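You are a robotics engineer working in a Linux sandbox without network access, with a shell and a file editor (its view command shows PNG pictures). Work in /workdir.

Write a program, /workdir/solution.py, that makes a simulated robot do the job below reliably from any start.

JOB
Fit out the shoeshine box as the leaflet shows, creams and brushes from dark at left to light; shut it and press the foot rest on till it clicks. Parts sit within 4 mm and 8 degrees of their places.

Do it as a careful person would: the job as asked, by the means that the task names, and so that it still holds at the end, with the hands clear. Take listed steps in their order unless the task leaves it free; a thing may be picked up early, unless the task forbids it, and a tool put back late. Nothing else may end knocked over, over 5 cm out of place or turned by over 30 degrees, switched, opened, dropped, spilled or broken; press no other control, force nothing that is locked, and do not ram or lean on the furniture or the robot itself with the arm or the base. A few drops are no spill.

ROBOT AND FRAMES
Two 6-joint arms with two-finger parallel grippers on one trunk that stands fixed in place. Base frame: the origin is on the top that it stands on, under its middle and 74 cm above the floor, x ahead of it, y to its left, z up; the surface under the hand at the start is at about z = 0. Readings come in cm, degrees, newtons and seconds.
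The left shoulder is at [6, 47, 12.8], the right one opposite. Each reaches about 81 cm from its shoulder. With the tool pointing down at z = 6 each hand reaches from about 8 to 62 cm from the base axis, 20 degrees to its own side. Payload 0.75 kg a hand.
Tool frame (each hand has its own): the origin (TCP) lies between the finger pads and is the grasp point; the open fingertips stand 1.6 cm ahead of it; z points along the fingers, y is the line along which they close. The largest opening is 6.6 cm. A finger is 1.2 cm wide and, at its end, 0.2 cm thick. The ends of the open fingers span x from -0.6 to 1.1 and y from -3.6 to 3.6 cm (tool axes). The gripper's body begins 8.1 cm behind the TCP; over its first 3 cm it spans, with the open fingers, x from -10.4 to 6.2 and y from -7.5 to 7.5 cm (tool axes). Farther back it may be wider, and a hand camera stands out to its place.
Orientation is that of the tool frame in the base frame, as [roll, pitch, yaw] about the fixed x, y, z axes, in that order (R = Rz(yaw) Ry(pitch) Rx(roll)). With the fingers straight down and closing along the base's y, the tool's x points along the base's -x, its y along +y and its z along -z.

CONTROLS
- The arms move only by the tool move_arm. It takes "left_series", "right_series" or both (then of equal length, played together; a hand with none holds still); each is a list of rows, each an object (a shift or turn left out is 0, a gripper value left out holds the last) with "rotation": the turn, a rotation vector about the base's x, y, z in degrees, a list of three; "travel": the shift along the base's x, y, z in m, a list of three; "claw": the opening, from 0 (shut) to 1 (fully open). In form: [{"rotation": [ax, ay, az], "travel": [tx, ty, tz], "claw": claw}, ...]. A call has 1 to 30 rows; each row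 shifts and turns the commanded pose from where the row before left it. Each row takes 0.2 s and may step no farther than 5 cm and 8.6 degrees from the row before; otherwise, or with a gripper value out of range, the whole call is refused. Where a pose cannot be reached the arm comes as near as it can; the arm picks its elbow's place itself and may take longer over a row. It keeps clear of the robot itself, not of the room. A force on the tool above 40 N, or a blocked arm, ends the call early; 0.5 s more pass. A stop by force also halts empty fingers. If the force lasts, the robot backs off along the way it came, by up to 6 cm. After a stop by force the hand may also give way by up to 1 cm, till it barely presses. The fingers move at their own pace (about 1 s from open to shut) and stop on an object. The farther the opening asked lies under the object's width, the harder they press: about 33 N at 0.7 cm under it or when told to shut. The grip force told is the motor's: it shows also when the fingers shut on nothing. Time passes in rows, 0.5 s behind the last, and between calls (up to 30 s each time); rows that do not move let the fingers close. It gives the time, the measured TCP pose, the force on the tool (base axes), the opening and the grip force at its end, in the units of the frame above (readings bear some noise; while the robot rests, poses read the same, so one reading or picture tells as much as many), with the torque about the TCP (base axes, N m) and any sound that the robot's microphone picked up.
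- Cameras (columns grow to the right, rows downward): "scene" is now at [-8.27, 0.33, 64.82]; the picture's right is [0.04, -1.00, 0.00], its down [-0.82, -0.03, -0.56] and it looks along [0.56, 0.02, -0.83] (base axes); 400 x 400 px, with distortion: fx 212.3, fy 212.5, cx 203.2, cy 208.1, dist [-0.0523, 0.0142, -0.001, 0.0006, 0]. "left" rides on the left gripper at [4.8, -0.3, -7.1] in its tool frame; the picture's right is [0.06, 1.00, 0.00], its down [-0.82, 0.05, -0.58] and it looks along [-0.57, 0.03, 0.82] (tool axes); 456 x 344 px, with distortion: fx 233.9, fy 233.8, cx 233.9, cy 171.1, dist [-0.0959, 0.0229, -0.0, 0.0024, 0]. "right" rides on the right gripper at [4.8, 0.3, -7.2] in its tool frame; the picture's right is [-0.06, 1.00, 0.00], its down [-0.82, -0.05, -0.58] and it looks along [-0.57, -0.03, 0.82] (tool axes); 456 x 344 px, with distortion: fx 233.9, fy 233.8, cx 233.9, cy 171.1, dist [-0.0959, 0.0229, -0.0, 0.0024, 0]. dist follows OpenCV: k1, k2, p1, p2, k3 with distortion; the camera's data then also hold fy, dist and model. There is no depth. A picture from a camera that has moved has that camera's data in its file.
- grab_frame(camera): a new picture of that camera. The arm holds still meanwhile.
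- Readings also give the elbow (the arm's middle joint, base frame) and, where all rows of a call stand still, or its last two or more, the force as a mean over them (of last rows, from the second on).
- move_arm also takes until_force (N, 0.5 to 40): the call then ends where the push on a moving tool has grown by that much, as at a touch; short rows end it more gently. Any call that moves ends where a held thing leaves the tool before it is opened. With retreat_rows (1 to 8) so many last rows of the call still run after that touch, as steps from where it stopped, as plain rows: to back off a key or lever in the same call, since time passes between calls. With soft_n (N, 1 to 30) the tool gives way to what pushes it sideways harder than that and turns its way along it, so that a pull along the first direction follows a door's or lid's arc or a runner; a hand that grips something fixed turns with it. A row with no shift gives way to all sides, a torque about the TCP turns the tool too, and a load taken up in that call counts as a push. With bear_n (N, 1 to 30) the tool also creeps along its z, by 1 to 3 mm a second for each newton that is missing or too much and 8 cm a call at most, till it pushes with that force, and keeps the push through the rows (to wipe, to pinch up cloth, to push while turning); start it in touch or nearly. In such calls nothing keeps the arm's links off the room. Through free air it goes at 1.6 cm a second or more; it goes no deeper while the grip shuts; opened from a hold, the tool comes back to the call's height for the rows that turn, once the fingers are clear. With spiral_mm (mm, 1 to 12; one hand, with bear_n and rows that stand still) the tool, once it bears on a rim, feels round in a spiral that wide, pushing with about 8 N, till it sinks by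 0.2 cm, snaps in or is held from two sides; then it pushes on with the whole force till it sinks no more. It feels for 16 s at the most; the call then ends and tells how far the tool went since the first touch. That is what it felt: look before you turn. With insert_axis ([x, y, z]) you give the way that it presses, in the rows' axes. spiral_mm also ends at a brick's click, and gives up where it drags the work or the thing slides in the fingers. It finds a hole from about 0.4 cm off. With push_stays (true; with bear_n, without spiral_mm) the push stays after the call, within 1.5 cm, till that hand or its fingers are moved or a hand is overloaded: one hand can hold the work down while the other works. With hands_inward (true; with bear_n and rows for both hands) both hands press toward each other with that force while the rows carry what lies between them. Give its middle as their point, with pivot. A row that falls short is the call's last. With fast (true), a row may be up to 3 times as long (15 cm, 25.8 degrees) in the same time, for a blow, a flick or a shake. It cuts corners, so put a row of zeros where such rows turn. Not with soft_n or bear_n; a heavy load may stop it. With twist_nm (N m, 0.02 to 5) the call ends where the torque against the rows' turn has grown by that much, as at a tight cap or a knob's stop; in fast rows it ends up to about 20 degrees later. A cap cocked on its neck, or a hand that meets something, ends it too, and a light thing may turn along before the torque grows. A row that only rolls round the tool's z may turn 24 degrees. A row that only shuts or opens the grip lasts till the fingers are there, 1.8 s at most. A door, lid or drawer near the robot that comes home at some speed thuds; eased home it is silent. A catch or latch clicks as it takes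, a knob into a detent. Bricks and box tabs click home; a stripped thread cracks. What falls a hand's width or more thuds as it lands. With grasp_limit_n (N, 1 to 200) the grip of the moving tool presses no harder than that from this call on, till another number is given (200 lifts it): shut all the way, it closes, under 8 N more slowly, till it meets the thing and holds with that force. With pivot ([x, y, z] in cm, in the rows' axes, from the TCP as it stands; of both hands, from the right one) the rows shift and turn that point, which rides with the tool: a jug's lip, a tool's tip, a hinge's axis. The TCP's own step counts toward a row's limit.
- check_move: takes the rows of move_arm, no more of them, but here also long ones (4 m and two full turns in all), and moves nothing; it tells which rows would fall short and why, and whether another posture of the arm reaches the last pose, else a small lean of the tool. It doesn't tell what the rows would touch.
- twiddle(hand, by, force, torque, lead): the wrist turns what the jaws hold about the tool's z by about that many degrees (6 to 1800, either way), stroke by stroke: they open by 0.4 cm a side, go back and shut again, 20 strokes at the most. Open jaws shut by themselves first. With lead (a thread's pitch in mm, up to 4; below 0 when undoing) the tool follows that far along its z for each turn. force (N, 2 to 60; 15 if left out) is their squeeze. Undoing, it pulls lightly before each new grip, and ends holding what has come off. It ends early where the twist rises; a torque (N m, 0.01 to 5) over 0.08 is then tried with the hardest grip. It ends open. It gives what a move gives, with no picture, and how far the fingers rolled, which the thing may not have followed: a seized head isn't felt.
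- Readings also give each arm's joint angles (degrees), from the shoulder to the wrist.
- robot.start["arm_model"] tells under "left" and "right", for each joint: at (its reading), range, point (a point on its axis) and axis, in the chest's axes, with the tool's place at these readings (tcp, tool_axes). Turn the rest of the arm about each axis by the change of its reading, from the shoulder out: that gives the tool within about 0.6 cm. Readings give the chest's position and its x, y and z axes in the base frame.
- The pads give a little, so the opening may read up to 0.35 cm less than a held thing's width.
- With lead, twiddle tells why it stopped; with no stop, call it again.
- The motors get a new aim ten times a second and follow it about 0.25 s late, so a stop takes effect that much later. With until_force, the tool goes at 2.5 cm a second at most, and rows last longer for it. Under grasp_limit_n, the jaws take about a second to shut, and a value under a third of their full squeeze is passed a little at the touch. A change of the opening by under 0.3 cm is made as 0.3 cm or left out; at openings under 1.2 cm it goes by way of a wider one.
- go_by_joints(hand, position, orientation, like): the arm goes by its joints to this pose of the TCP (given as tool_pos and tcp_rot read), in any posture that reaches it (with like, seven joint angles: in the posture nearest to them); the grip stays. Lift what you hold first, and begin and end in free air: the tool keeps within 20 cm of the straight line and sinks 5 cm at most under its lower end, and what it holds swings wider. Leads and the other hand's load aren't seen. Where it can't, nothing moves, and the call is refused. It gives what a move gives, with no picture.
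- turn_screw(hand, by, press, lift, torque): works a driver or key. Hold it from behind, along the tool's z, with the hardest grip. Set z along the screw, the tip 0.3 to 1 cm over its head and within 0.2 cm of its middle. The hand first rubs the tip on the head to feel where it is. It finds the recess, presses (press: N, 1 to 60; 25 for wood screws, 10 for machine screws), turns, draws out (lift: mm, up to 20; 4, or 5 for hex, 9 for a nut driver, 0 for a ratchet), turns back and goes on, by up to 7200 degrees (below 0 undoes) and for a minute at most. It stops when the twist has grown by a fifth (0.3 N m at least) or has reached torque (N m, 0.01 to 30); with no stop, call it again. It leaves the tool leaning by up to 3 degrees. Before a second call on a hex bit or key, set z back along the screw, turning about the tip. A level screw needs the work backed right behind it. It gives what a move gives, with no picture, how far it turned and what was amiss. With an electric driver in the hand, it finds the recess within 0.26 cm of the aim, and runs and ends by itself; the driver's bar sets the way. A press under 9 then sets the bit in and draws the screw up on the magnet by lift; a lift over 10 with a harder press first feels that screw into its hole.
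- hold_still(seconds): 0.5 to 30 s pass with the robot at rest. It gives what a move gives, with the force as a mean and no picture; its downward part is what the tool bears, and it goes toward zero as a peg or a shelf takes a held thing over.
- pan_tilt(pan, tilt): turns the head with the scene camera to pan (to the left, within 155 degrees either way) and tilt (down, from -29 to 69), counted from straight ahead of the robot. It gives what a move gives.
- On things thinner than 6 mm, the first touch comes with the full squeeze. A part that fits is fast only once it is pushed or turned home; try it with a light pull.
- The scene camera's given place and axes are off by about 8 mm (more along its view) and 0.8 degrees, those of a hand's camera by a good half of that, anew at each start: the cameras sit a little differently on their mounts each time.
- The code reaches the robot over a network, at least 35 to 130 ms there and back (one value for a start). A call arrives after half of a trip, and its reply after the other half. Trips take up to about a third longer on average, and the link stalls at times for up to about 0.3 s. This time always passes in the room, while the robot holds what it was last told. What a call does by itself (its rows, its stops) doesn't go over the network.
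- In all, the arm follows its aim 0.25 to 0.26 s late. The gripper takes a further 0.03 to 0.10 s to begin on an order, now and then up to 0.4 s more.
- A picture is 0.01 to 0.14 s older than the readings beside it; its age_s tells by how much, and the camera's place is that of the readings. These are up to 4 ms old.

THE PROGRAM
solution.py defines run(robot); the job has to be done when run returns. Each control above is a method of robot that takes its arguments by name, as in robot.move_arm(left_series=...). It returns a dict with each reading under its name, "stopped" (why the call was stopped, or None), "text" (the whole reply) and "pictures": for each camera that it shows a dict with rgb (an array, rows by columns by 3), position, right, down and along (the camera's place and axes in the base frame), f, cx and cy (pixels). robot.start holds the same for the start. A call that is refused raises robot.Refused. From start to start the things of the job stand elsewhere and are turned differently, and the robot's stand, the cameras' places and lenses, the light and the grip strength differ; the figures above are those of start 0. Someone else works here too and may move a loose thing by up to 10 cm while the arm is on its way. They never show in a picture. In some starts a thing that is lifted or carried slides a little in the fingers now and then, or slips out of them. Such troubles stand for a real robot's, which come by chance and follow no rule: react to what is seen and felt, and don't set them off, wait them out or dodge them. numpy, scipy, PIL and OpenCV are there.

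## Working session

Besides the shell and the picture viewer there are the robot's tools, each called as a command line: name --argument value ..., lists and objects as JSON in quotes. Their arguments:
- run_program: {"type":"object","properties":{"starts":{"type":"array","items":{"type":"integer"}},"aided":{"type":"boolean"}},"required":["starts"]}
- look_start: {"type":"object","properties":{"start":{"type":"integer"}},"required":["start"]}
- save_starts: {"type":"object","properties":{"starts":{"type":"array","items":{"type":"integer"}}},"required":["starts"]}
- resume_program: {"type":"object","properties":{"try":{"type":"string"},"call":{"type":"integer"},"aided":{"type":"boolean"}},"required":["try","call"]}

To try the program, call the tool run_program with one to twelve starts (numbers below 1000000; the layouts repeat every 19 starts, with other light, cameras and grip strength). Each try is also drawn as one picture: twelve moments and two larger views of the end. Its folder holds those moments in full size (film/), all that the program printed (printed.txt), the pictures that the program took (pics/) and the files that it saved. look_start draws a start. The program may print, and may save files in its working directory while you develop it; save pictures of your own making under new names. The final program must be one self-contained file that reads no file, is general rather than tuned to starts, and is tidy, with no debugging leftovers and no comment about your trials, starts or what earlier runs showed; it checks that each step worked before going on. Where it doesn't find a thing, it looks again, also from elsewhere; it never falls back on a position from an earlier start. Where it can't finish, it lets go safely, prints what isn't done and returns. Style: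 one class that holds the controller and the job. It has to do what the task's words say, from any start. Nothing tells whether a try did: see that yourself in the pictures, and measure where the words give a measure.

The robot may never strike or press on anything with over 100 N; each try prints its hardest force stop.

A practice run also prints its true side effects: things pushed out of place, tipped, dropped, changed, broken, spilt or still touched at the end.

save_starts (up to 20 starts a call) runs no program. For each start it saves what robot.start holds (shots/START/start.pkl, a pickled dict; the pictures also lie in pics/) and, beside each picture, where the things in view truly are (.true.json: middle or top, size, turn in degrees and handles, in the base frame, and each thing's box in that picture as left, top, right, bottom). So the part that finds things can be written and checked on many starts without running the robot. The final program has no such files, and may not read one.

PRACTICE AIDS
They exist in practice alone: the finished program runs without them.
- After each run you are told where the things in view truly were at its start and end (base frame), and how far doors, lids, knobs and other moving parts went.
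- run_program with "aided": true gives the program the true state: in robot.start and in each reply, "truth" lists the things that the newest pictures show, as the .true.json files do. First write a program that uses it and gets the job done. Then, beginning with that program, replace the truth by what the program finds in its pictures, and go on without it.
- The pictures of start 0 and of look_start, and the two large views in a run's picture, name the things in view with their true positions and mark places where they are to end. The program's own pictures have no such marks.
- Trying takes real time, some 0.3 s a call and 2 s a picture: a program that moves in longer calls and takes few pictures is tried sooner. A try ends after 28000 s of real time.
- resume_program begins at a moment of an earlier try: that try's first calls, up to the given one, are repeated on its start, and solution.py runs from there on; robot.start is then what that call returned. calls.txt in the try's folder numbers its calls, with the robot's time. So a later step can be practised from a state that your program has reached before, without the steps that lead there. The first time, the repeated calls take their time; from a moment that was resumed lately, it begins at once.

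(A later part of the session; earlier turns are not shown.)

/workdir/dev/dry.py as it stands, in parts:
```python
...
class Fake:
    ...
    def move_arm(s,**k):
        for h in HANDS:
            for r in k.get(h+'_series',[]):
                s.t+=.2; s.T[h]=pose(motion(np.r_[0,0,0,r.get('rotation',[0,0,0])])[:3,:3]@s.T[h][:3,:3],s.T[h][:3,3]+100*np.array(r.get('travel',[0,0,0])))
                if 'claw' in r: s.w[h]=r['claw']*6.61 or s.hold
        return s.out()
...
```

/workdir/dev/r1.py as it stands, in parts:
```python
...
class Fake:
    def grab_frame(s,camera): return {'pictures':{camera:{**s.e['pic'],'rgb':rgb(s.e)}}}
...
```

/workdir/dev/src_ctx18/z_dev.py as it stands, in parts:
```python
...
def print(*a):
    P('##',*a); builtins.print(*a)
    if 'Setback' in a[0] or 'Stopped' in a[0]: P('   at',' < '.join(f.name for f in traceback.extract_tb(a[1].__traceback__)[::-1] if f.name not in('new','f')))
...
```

resume_program --try "runs/059_start162" --call 457

```text
start 162: the program ran to its end; ended at 810 s after 1 calls; force stops 0; side effects: none; picture: runs/065_start162/film.png
truly, at the start (base frame, cm): long divider middle [63.0, -1.0, 2.9], turned 90.0 degrees; short divider middle [39.0, 21.0, 2.9], turned 90.0 degrees; short divider middle [39.0, 26.0, 2.9], turned 90.0 degrees; short divider middle [39.0, 31.0, 2.9], turned 90.0 degrees; black shoe cream middle [49.0, 30.5, 3.5], turned 90.0 degrees; brown shoe cream middle [49.0, 38.5, 3.5], turned 90.0 degrees; white shoe cream middle [49.0, 22.5, 3.5], turned 90.0 degrees; black shine brush middle [63.2, 37.5, 2.6], turned 90.0 degrees; cream shine brush middle [56.0, 37.5, 2.6], turned 90.0 degrees; round dauber middle [56.5, 21.0, 5.5], turned 90.0 degrees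; round dauber middle [56.5, 27.0, 5.5], turned 90.0 degrees; shoe horn middle [39.0, 39.0, 6.2], turned 90.0 degrees; shoeshine lid middle [50.5, -29.8, 3.7], turned 180.0 degrees; foot rest middle [63.3, 23.1, 2.3], turned 90.0 degrees; shoeshine box leaflet middle [18.6, 2.8, 13.3], turned 88.0 degrees; shoeshine box middle [47.0, -0.2, 4.6], turned 90.0 degrees
truly, at the end (base frame, cm): long divider middle [47.0, -0.6, 3.7], turned 90.0 degrees; short divider middle [43.1, 3.5, 3.7], turned 90.0 degrees; short divider middle [43.1, -4.5, 3.7], turned 90.0 degrees; short divider middle [50.9, -0.6, 3.7], turned 90.0 degrees; black shoe cream middle [43.2, -8.6, 4.3], turned 167.0 degrees; brown shoe cream middle [43.1, -0.5, 4.3], turned -162.0 degrees; white shoe cream middle [43.1, 7.4, 4.3], turned 133.0 degrees; black shine brush middle [50.9, -6.4, 3.4], turned 90.0 degrees; cream shine brush middle [50.9, 5.5, 3.4], turned 91.0 degrees; round dauber middle [56.5, 21.0, 5.5], turned 90.0 degrees; round dauber middle [56.5, 27.0, 5.5], turned 90.0 degrees; shoe horn middle [39.0, 39.0, 6.2], turned 90.0 degrees; shoeshine lid middle [50.5, -29.8, 3.7], turned 180.0 degrees; foot rest middle [63.3, 23.1, 2.3], turned 90.0 degrees; shoeshine box middle [47.0, -0.2, 4.6], turned 90.0 degrees; blue work board middle [50.5, 4.0, 1.6], turned 90.0 degrees
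```

resume_program --try "runs/059_start161" --call 447

```text
start 161: the program ran to its end; ended at 815 s after 1 calls; force stops 0; side effects: none; picture: runs/066_start161/film.png
truly, at the start (base frame, cm): long divider middle [63.0, -1.0, 2.9], turned 90.0 degrees; short divider middle [39.0, 21.0, 2.9], turned 90.0 degrees; short divider middle [39.0, 26.0, 2.9], turned 90.0 degrees; short divider middle [39.0, 31.0, 2.9], turned 90.0 degrees; black shoe cream middle [49.0, 30.5, 3.5], turned 90.0 degrees; brown shoe cream middle [49.0, 38.5, 3.5], turned 90.0 degrees; white shoe cream middle [49.0, 22.5, 3.5], turned 90.0 degrees; black shine brush middle [63.2, 37.5, 2.6], turned 90.0 degrees; cream shine brush middle [56.0, 37.5, 2.6], turned 90.0 degrees; round dauber middle [56.5, 21.0, 5.5], turned 90.0 degrees; round dauber middle [56.5, 27.0, 5.5], turned 90.0 degrees; shoe horn middle [39.0, 39.0, 6.2], turned 90.0 degrees; shoeshine lid middle [50.5, -29.8, 3.7], turned 180.0 degrees; foot rest middle [63.3, 23.1, 2.3], turned 90.0 degrees; shoeshine box leaflet middle [16.7, 3.8, 13.3], turned 87.0 degrees; shoeshine box middle [47.0, -0.2, 4.6], turned 90.0 degrees
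truly, at the end (base frame, cm): long divider middle [47.0, -0.6, 3.7], turned 90.0 degrees; short divider middle [43.1, -4.5, 3.7], turned 90.0 degrees; short divider middle [43.1, 3.5, 3.7], turned 90.0 degrees; short divider middle [51.0, -0.6, 3.7], turned 90.0 degrees; black shoe cream middle [43.1, -8.6, 4.3], turned -142.0 degrees; brown shoe cream middle [43.1, -0.6, 4.3], turned -152.0 degrees; white shoe cream middle [43.2, 7.5, 4.3], turned 177.0 degrees; black shine brush middle [51.0, -6.5, 3.4], turned 90.0 degrees; cream shine brush middle [50.9, 5.6, 3.4], turned 91.0 degrees; round dauber middle [56.5, 21.0, 5.5], turned 90.0 degrees; round dauber middle [56.5, 27.0, 5.5], turned 90.0 degrees; shoe horn middle [39.0, 39.0, 6.2], turned 90.0 degrees; shoeshine lid middle [50.5, -29.8, 3.7], turned 180.0 degrees; foot rest middle [63.3, 23.1, 2.3], turned 90.0 degrees; shoeshine box middle [47.0, -0.2, 4.6], turned 90.0 degrees; blue work board middle [50.5, 4.0, 1.6], turned 90.0 degrees
```

```bash
cd /workdir && cat solution.py && ls -d runs/06* && cat src/[a-y]_*.py | cmp - dev/clean_v5.py && cmp dev/clean_v5.py runs/059_start157/solution.py && echo "clean_v5 intact and is the build that ran"
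```

```text
def run(robot):
    robot.grab_frame(camera="scene")
runs/060_start166
runs/061_start168
runs/062_start167
runs/063_start165
runs/064_start163
runs/065_start162
runs/066_start161
clean_v5 intact and is the build that ran
```

resume_program --try "runs/059_start160" --call 485

```text
start 160: the program ran to its end; ended at 874 s after 1 calls; force stops 0; side effects: none; picture: runs/067_start160/film.png
truly, at the start (base frame, cm): long divider middle [63.0, -1.0, 2.9], turned 90.0 degrees; short divider middle [39.0, 21.0, 2.9], turned 90.0 degrees; short divider middle [39.0, 26.0, 2.9], turned 90.0 degrees; short divider middle [39.0, 31.0, 2.9], turned 90.0 degrees; black shoe cream middle [49.0, 30.5, 3.5], turned 90.0 degrees; brown shoe cream middle [49.0, 38.5, 3.5], turned 90.0 degrees; white shoe cream middle [49.0, 22.5, 3.5], turned 90.0 degrees; black shine brush middle [63.2, 37.5, 2.6], turned 90.0 degrees; cream shine brush middle [56.0, 37.5, 2.6], turned 90.0 degrees; round dauber middle [56.5, 21.0, 5.5], turned 90.0 degrees; round dauber middle [56.5, 27.0, 5.5], turned 90.0 degrees; shoe horn middle [39.0, 39.0, 6.2], turned 90.0 degrees; shoeshine lid middle [50.5, -29.8, 3.7], turned 180.0 degrees; foot rest middle [63.3, 23.1, 2.3], turned 90.0 degrees; shoeshine box leaflet middle [20.9, 13.5, 13.3], turned 92.0 degrees; shoeshine box middle [47.0, -0.2, 4.6], turned 90.0 degrees
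truly, at the end (base frame, cm): long divider middle [47.0, -0.4, 3.7], turned 90.0 degrees; short divider middle [43.0, -4.5, 3.7], turned 90.0 degrees; short divider middle [43.0, 3.5, 3.7], turned 90.0 degrees; short divider middle [50.8, -0.5, 3.7], turned 90.0 degrees; black shoe cream middle [43.0, -8.5, 4.3], turned -146.0 degrees; brown shoe cream middle [43.0, -0.5, 4.3], turned -94.0 degrees; white shoe cream middle [43.1, 7.5, 4.3], turned -168.0 degrees; black shine brush middle [50.8, -6.5, 3.4], turned 89.0 degrees; cream shine brush middle [51.0, 5.6, 3.4], turned 91.0 degrees; round dauber middle [56.5, 21.0, 5.5], turned 90.0 degrees; round dauber middle [56.5, 27.0, 5.5], turned 90.0 degrees; shoe horn middle [39.0, 39.0, 6.2], turned 90.0 degrees; shoeshine lid middle [50.5, -29.8, 3.7], turned 180.0 degrees; foot rest middle [63.3, 23.1, 2.3], turned 90.0 degrees; shoeshine box middle [47.0, -0.2, 4.6], turned 90.0 degrees; blue work board middle [50.5, 4.0, 1.6], turned 90.0 degrees
```

resume_program --try "runs/059_start159" --call 492

```text
start 159: the program ran to its end; ended at 891 s after 1 calls; force stops 0; side effects: none; picture: runs/068_start159/film.png
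truly, at the start (base frame, cm): long divider middle [63.0, -1.0, 2.9], turned 90.0 degrees; short divider middle [39.0, 21.0, 2.9], turned 90.0 degrees; short divider middle [39.0, 26.0, 2.9], turned 90.0 degrees; short divider middle [39.0, 31.0, 2.9], turned 90.0 degrees; black shoe cream middle [49.0, 30.5, 3.5], turned 90.0 degrees; brown shoe cream middle [49.0, 38.5, 3.5], turned 90.0 degrees; white shoe cream middle [49.0, 22.5, 3.5], turned 90.0 degrees; black shine brush middle [63.2, 37.5, 2.6], turned 90.0 degrees; cream shine brush middle [56.0, 37.5, 2.6], turned 90.0 degrees; round dauber middle [56.5, 21.0, 5.5], turned 90.0 degrees; round dauber middle [56.5, 27.0, 5.5], turned 90.0 degrees; shoe horn middle [39.0, 39.0, 6.2], turned 90.0 degrees; shoeshine lid middle [50.5, -29.8, 3.7], turned 180.0 degrees; foot rest middle [63.3, 23.1, 2.3], turned 90.0 degrees; shoeshine box leaflet middle [20.3, 9.5, 13.3], turned 87.0 degrees; shoeshine box middle [47.0, -0.2, 4.6], turned 90.0 degrees
truly, at the end (base frame, cm): long divider middle [47.0, -0.5, 3.7], turned 90.0 degrees; short divider middle [43.1, 3.5, 3.7], turned 90.0 degrees; short divider middle [43.0, -4.5, 3.7], turned 90.0 degrees; short divider middle [51.0, -0.5, 3.7], turned 90.0 degrees; black shoe cream middle [43.0, -8.5, 4.3], turned -61.0 degrees; brown shoe cream middle [43.2, -0.4, 4.3], turned 73.0 degrees; white shoe cream middle [43.3, 7.3, 4.3], turned 110.0 degrees; black shine brush middle [50.9, -6.5, 3.4], turned 89.0 degrees; cream shine brush middle [51.0, 5.7, 3.4], turned 91.0 degrees; round dauber middle [56.5, 21.0, 5.5], turned 90.0 degrees; round dauber middle [56.5, 27.0, 5.5], turned 90.0 degrees; shoe horn middle [39.0, 39.0, 6.2], turned 90.0 degrees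; shoeshine lid middle [50.5, -29.8, 3.7], turned 180.0 degrees; foot rest middle [63.3, 23.1, 2.3], turned 90.0 degrees; shoeshine box middle [47.0, -0.2, 4.6], turned 90.0 degrees; blue work board middle [50.5, 4.0, 1.6], turned 90.0 degrees
```

resume_program --try "runs/059_start164" --call 548

```text
start 164: the program ran to its end; ended at 1106 s after 1 calls; force stops 0; side effects: shine lid is still touched; picture: runs/069_start164/film.png
truly, at the start (base frame, cm): long divider middle [63.0, -1.0, 2.9], turned 90.0 degrees; short divider middle [39.0, 21.0, 2.9], turned 90.0 degrees; short divider middle [39.0, 26.0, 2.9], turned 90.0 degrees; short divider middle [39.0, 31.0, 2.9], turned 90.0 degrees; black shoe cream middle [49.0, 30.5, 3.5], turned 90.0 degrees; brown shoe cream middle [49.0, 38.5, 3.5], turned 90.0 degrees; white shoe cream middle [49.0, 22.5, 3.5], turned 90.0 degrees; black shine brush middle [63.2, 37.5, 2.6], turned 90.0 degrees; cream shine brush middle [56.0, 37.5, 2.6], turned 90.0 degrees; round dauber middle [56.5, 21.0, 5.5], turned 90.0 degrees; round dauber middle [56.5, 27.0, 5.5], turned 90.0 degrees; shoe horn middle [39.0, 39.0, 6.2], turned 90.0 degrees; shoeshine lid middle [50.5, -29.8, 3.7], turned 180.0 degrees; foot rest middle [63.3, 23.1, 2.3], turned 90.0 degrees; shoeshine box middle [47.0, -0.2, 4.6], turned 90.0 degrees; shoeshine box leaflet middle [19.5, 10.4, 13.3], turned 93.0 degrees
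truly, at the end (base frame, cm): black shoe cream middle [43.3, -8.5, 4.3], turned 36.0 degrees; brown shoe cream middle [43.1, -0.5, 4.3], turned -111.0 degrees; white shoe cream middle [43.0, 7.4, 4.3], turned -148.0 degrees; black shine brush middle [51.0, -6.6, 3.4], turned 89.0 degrees; round dauber middle [56.5, 21.0, 5.5], turned 90.0 degrees; round dauber middle [56.5, 27.0, 5.5], turned 90.0 degrees; shoe horn middle [39.0, 39.0, 6.2], turned 90.0 degrees; shoeshine lid middle [47.1, -0.3, 14.2], turned 90.0 degrees; foot rest middle [63.3, 23.1, 2.3], turned 90.0 degrees; shoeshine box middle [47.0, -0.2, 4.6], turned 90.0 degrees; blue work board middle [50.5, 4.0, 1.6], turned 90.0 degrees; shoeshine box leaflet middle [19.5, 10.4, 13.3], turned 93.0 degrees
```

```bash
cd /workdir && cp dev/clean_v5.py solution.py
```

```text
(no output)
```

```bash
cd /workdir && cat > dev/stub3.py <<'E'
def run(robot):
    robot.move_arm(left_series=[{"travel": [0, 0, 0.01]}] * 8 + [{"travel": [0, 0.02, 0]}] * 14)
    seen = {}
    for name in ("scene", "right"):
        for t in robot.grab_frame(camera=name).get("truth") or []:
            if "divider" in t["name"] or "brush" in t["name"]:
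                seen[t["name"], tuple(t["centre"])] = (t.get("yaw"), t.get("tilt"))
    print(seen)
E
cp dev/stub3.py solution.py
```

```text
(no output)
```

resume_program --try "runs/059_start164" --call 548 --aided true

```text
start 164: the program ran to its end; ended at 1111 s after 3 calls; force stops 0; side effects: shine lid is still touched; picture: runs/070_start164/film.png
truly, at the start (base frame, cm): long divider middle [63.0, -1.0, 2.9], turned 90.0 degrees; short divider middle [39.0, 21.0, 2.9], turned 90.0 degrees; short divider middle [39.0, 26.0, 2.9], turned 90.0 degrees; short divider middle [39.0, 31.0, 2.9], turned 90.0 degrees; black shoe cream middle [49.0, 30.5, 3.5], turned 90.0 degrees; brown shoe cream middle [49.0, 38.5, 3.5], turned 90.0 degrees; white shoe cream middle [49.0, 22.5, 3.5], turned 90.0 degrees; black shine brush middle [63.2, 37.5, 2.6], turned 90.0 degrees; cream shine brush middle [56.0, 37.5, 2.6], turned 90.0 degrees; round dauber middle [56.5, 21.0, 5.5], turned 90.0 degrees; round dauber middle [56.5, 27.0, 5.5], turned 90.0 degrees; shoe horn middle [39.0, 39.0, 6.2], turned 90.0 degrees; shoeshine lid middle [50.5, -29.8, 3.7], turned 180.0 degrees; foot rest middle [63.3, 23.1, 2.3], turned 90.0 degrees; shoeshine box middle [47.0, -0.2, 4.6], turned 90.0 degrees; shoeshine box leaflet middle [19.5, 10.4, 13.3], turned 93.0 degrees
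truly, at the end (base frame, cm): long divider middle [47.0, -0.5, 3.7], turned 90.0 degrees; short divider middle [43.1, 3.5, 3.7], turned 90.0 degrees; short divider middle [43.2, -4.6, 3.7], turned 90.0 degrees; short divider middle [50.9, -0.5, 3.7], turned 90.0 degrees; black shoe cream middle [43.3, -8.5, 4.3], turned 36.0 degrees; brown shoe cream middle [43.1, -0.5, 4.3], turned -111.0 degrees; white shoe cream middle [43.0, 7.4, 4.3], turned -148.0 degrees; black shine brush middle [51.0, -6.6, 3.4], turned 89.0 degrees; cream shine brush middle [50.9, 5.6, 3.4], turned 91.0 degrees; round dauber middle [56.5, 21.0, 5.5], turned 90.0 degrees; round dauber middle [56.5, 27.0, 5.5], turned 90.0 degrees; shoe horn middle [39.0, 39.0, 6.2], turned 90.0 degrees; shoeshine lid middle [47.9, 27.9, 22.0], turned 91.0 degrees; foot rest middle [63.3, 23.1, 2.3], turned 90.0 degrees; shoeshine box middle [47.0, -0.2, 4.6], turned 90.0 degrees; blue work board middle [50.5, 4.0, 1.6], turned 90.0 degrees
{('long divider', (47.0, -0.5, 3.7)): (90.0, 0), ('black shine brush', (51.0, -6.6, 3.4)): (89.0, 0), ('cream shine brush', (50.9, 5.6, 3.4)): (91.0, 0), ('short divider', (43.1, 3.5, 3.7)): (90.0, 0), ('short divider', (43.2, -4.6, 3.7)): (90.0, 0), ('short divider', (50.9, -0.5, 3.7)): (90.0, 0)}
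```

```bash
cd /workdir && cp dev/stub.py solution.py
```

```text
(no output)
```

resume_program --try "runs/059_start166" --call 453

```text
start 166: the program ran to its end; ended at 820 s after 1 calls; force stops 0; side effects: none; picture: runs/071_start166/film.png
truly, at the start (base frame, cm): long divider middle [63.0, -1.0, 2.9], turned 90.0 degrees; short divider middle [39.0, 21.0, 2.9], turned 90.0 degrees; short divider middle [39.0, 26.0, 2.9], turned 90.0 degrees; short divider middle [39.0, 31.0, 2.9], turned 90.0 degrees; black shoe cream middle [49.0, 30.5, 3.5], turned 90.0 degrees; brown shoe cream middle [49.0, 38.5, 3.5], turned 90.0 degrees; white shoe cream middle [49.0, 22.5, 3.5], turned 90.0 degrees; black shine brush middle [63.2, 37.5, 2.6], turned 90.0 degrees; cream shine brush middle [56.0, 37.5, 2.6], turned 90.0 degrees; round dauber middle [56.5, 21.0, 5.5], turned 90.0 degrees; round dauber middle [56.5, 27.0, 5.5], turned 90.0 degrees; shoe horn middle [39.0, 39.0, 6.2], turned 90.0 degrees; shoeshine lid middle [50.5, -29.8, 3.7], turned 180.0 degrees; foot rest middle [63.3, 23.2, 2.3], turned 90.0 degrees; shoeshine box leaflet middle [20.3, 1.9, 13.3], turned 86.0 degrees; shoeshine box middle [47.0, -0.2, 4.6], turned 90.0 degrees
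truly, at the end (base frame, cm): long divider middle [47.0, -0.5, 3.7], turned 90.0 degrees; short divider middle [43.0, 3.5, 3.7], turned 90.0 degrees; short divider middle [43.1, -4.5, 3.7], turned 90.0 degrees; short divider middle [50.8, -0.5, 3.7], turned 90.0 degrees; black shoe cream middle [43.2, -8.6, 4.3], turned -55.0 degrees; brown shoe cream middle [43.2, -0.5, 4.3], turned 73.0 degrees; white shoe cream middle [43.1, 7.4, 4.3], turned 152.0 degrees; black shine brush middle [50.8, -6.5, 3.4], turned 89.0 degrees; cream shine brush middle [51.2, 5.6, 3.4], turned 91.0 degrees; round dauber middle [56.5, 21.0, 5.5], turned 90.0 degrees; round dauber middle [56.5, 27.0, 5.5], turned 90.0 degrees; shoe horn middle [39.0, 39.0, 6.2], turned 90.0 degrees; shoeshine lid middle [50.5, -29.8, 3.7], turned -180.0 degrees; foot rest middle [63.3, 23.1, 2.3], turned 90.0 degrees; shoeshine box middle [47.0, -0.2, 4.6], turned 90.0 degrees; shoeshine box leaflet middle [20.3, 1.9, 13.3], turned 86.0 degrees
```

resume_program --try "runs/059_start158" --call 450

```text
start 158: the program ran to its end; ended at 796 s after 1 calls; force stops 0; side effects: none; picture: runs/072_start158/film.png
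truly, at the start (base frame, cm): long divider middle [63.0, -1.0, 2.9], turned 90.0 degrees; short divider middle [39.0, 21.0, 2.9], turned 90.0 degrees; short divider middle [39.0, 26.0, 2.9], turned 90.0 degrees; short divider middle [39.0, 31.0, 2.9], turned 90.0 degrees; black shoe cream middle [49.0, 30.5, 3.5], turned 90.0 degrees; brown shoe cream middle [49.0, 38.5, 3.5], turned 90.0 degrees; white shoe cream middle [49.0, 22.5, 3.5], turned 90.0 degrees; black shine brush middle [63.2, 37.5, 2.6], turned 90.0 degrees; cream shine brush middle [56.0, 37.5, 2.6], turned 90.0 degrees; round dauber middle [56.5, 21.0, 5.5], turned 90.0 degrees; round dauber middle [56.5, 27.0, 5.5], turned 90.0 degrees; shoe horn middle [39.0, 39.0, 6.2], turned 90.0 degrees; shoeshine lid middle [50.5, -29.8, 3.7], turned 180.0 degrees; foot rest middle [63.3, 23.1, 2.3], turned 90.0 degrees; shoeshine box leaflet middle [19.2, 3.2, 13.3], turned 94.0 degrees; shoeshine box middle [47.0, -0.2, 4.6], turned 90.0 degrees
truly, at the end (base frame, cm): long divider middle [47.0, -0.5, 3.7], turned 90.0 degrees; short divider middle [43.0, 3.6, 3.7], turned 89.0 degrees; short divider middle [43.0, -4.5, 3.7], turned 90.0 degrees; short divider middle [50.9, -0.5, 3.7], turned 91.0 degrees; black shoe cream middle [43.2, -8.5, 4.3], turned -140.0 degrees; brown shoe cream middle [43.2, -0.4, 4.3], turned -162.0 degrees; white shoe cream middle [43.1, 7.6, 4.3], turned -153.0 degrees; black shine brush middle [50.8, -6.4, 3.4], turned 89.0 degrees; cream shine brush middle [50.8, 5.6, 3.4], turned 91.0 degrees; round dauber middle [56.5, 21.0, 5.5], turned 90.0 degrees; round dauber middle [56.5, 27.0, 5.5], turned 90.0 degrees; shoe horn middle [39.0, 39.0, 6.2], turned 90.0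 degrees; shoeshine lid middle [50.5, -29.8, 3.7], turned 180.0 degrees; foot rest middle [63.3, 23.1, 2.3], turned 90.0 degrees; shoeshine box middle [47.0, -0.2, 4.6], turned 90.0 degrees; blue work board middle [50.5, 4.0, 1.6], turned 90.0 degrees
```

resume_program --try "runs/059_start157" --call 460

```text
start 157: the program ran to its end; ended at 826 s after 1 calls; force stops 0; side effects: none; picture: runs/073_start157/film.png
truly, at the start (base frame, cm): long divider middle [63.0, -1.0, 2.9], turned 90.0 degrees; short divider middle [39.0, 21.0, 2.9], turned 90.0 degrees; short divider middle [39.0, 26.0, 2.9], turned 90.0 degrees; short divider middle [39.0, 31.0, 2.9], turned 90.0 degrees; black shoe cream middle [49.0, 30.5, 3.5], turned 90.0 degrees; brown shoe cream middle [49.0, 38.5, 3.5], turned 90.0 degrees; white shoe cream middle [49.0, 22.5, 3.5], turned 90.0 degrees; black shine brush middle [63.2, 37.5, 2.6], turned 90.0 degrees; cream shine brush middle [56.0, 37.5, 2.6], turned 90.0 degrees; round dauber middle [56.5, 21.0, 5.5], turned 90.0 degrees; round dauber middle [56.5, 27.0, 5.5], turned 90.0 degrees; shoe horn middle [39.0, 39.0, 6.2], turned 90.0 degrees; shoeshine lid middle [50.5, -29.8, 3.7], turned 180.0 degrees; foot rest middle [63.3, 23.1, 2.3], turned 90.0 degrees; shoeshine box leaflet middle [20.6, 4.3, 13.3], turned 86.0 degrees; shoeshine box middle [47.0, -0.2, 4.6], turned 90.0 degrees
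truly, at the end (base frame, cm): long divider middle [46.9, -0.5, 3.7], turned 90.0 degrees; short divider middle [43.1, -4.5, 3.7], turned 90.0 degrees; short divider middle [43.1, 3.5, 3.7], turned 90.0 degrees; short divider middle [50.8, -0.5, 3.7], turned 90.0 degrees; black shoe cream middle [43.1, -8.5, 4.3], turned -145.0 degrees; brown shoe cream middle [43.1, -0.5, 4.3], turned 71.0 degrees; white shoe cream middle [43.1, 7.4, 4.3], turned -148.0 degrees; black shine brush middle [50.8, -6.6, 3.4], turned 89.0 degrees; cream shine brush middle [50.7, 5.6, 3.4], turned 90.0 degrees; round dauber middle [56.5, 21.0, 5.5], turned 90.0 degrees; round dauber middle [56.5, 27.0, 5.5], turned 90.0 degrees; shoe horn middle [39.0, 39.0, 6.2], turned 90.0 degrees; shoeshine lid middle [50.5, -29.8, 3.7], turned 180.0 degrees; foot rest middle [63.3, 23.1, 2.3], turned 90.0 degrees; shoeshine box middle [46.9, -0.2, 4.6], turned 90.0 degrees; blue work board middle [50.5, 4.0, 1.6], turned 90.0 degrees
```

```bash
cd /workdir && cp dev/clean_v5.py solution.py
```

```text
(no output)
```

```bash
cd /workdir && cmp solution.py runs/059_start168/solution.py && echo "solution.py is the build tried on 157-168" && python3 -m py_compile solution.py && grep -c "^class " solution.py && grep -n "^import\|^from" solution.py && echo "leftovers: $(grep -c -i 'pickle\|open(\|truth\|/workdir\|TODO' solution.py)"
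```

```text
solution.py is the build tried on 157-168
1
8:from collections import Counter
9:from functools import lru_cache
10:from types import SimpleNamespace
12:import cv2
13:import numpy as np
14:from scipy.linalg import block_diag
15:from scipy.spatial import ConvexHull
16:from scipy.spatial.transform import Rotation
leftovers: 0
```

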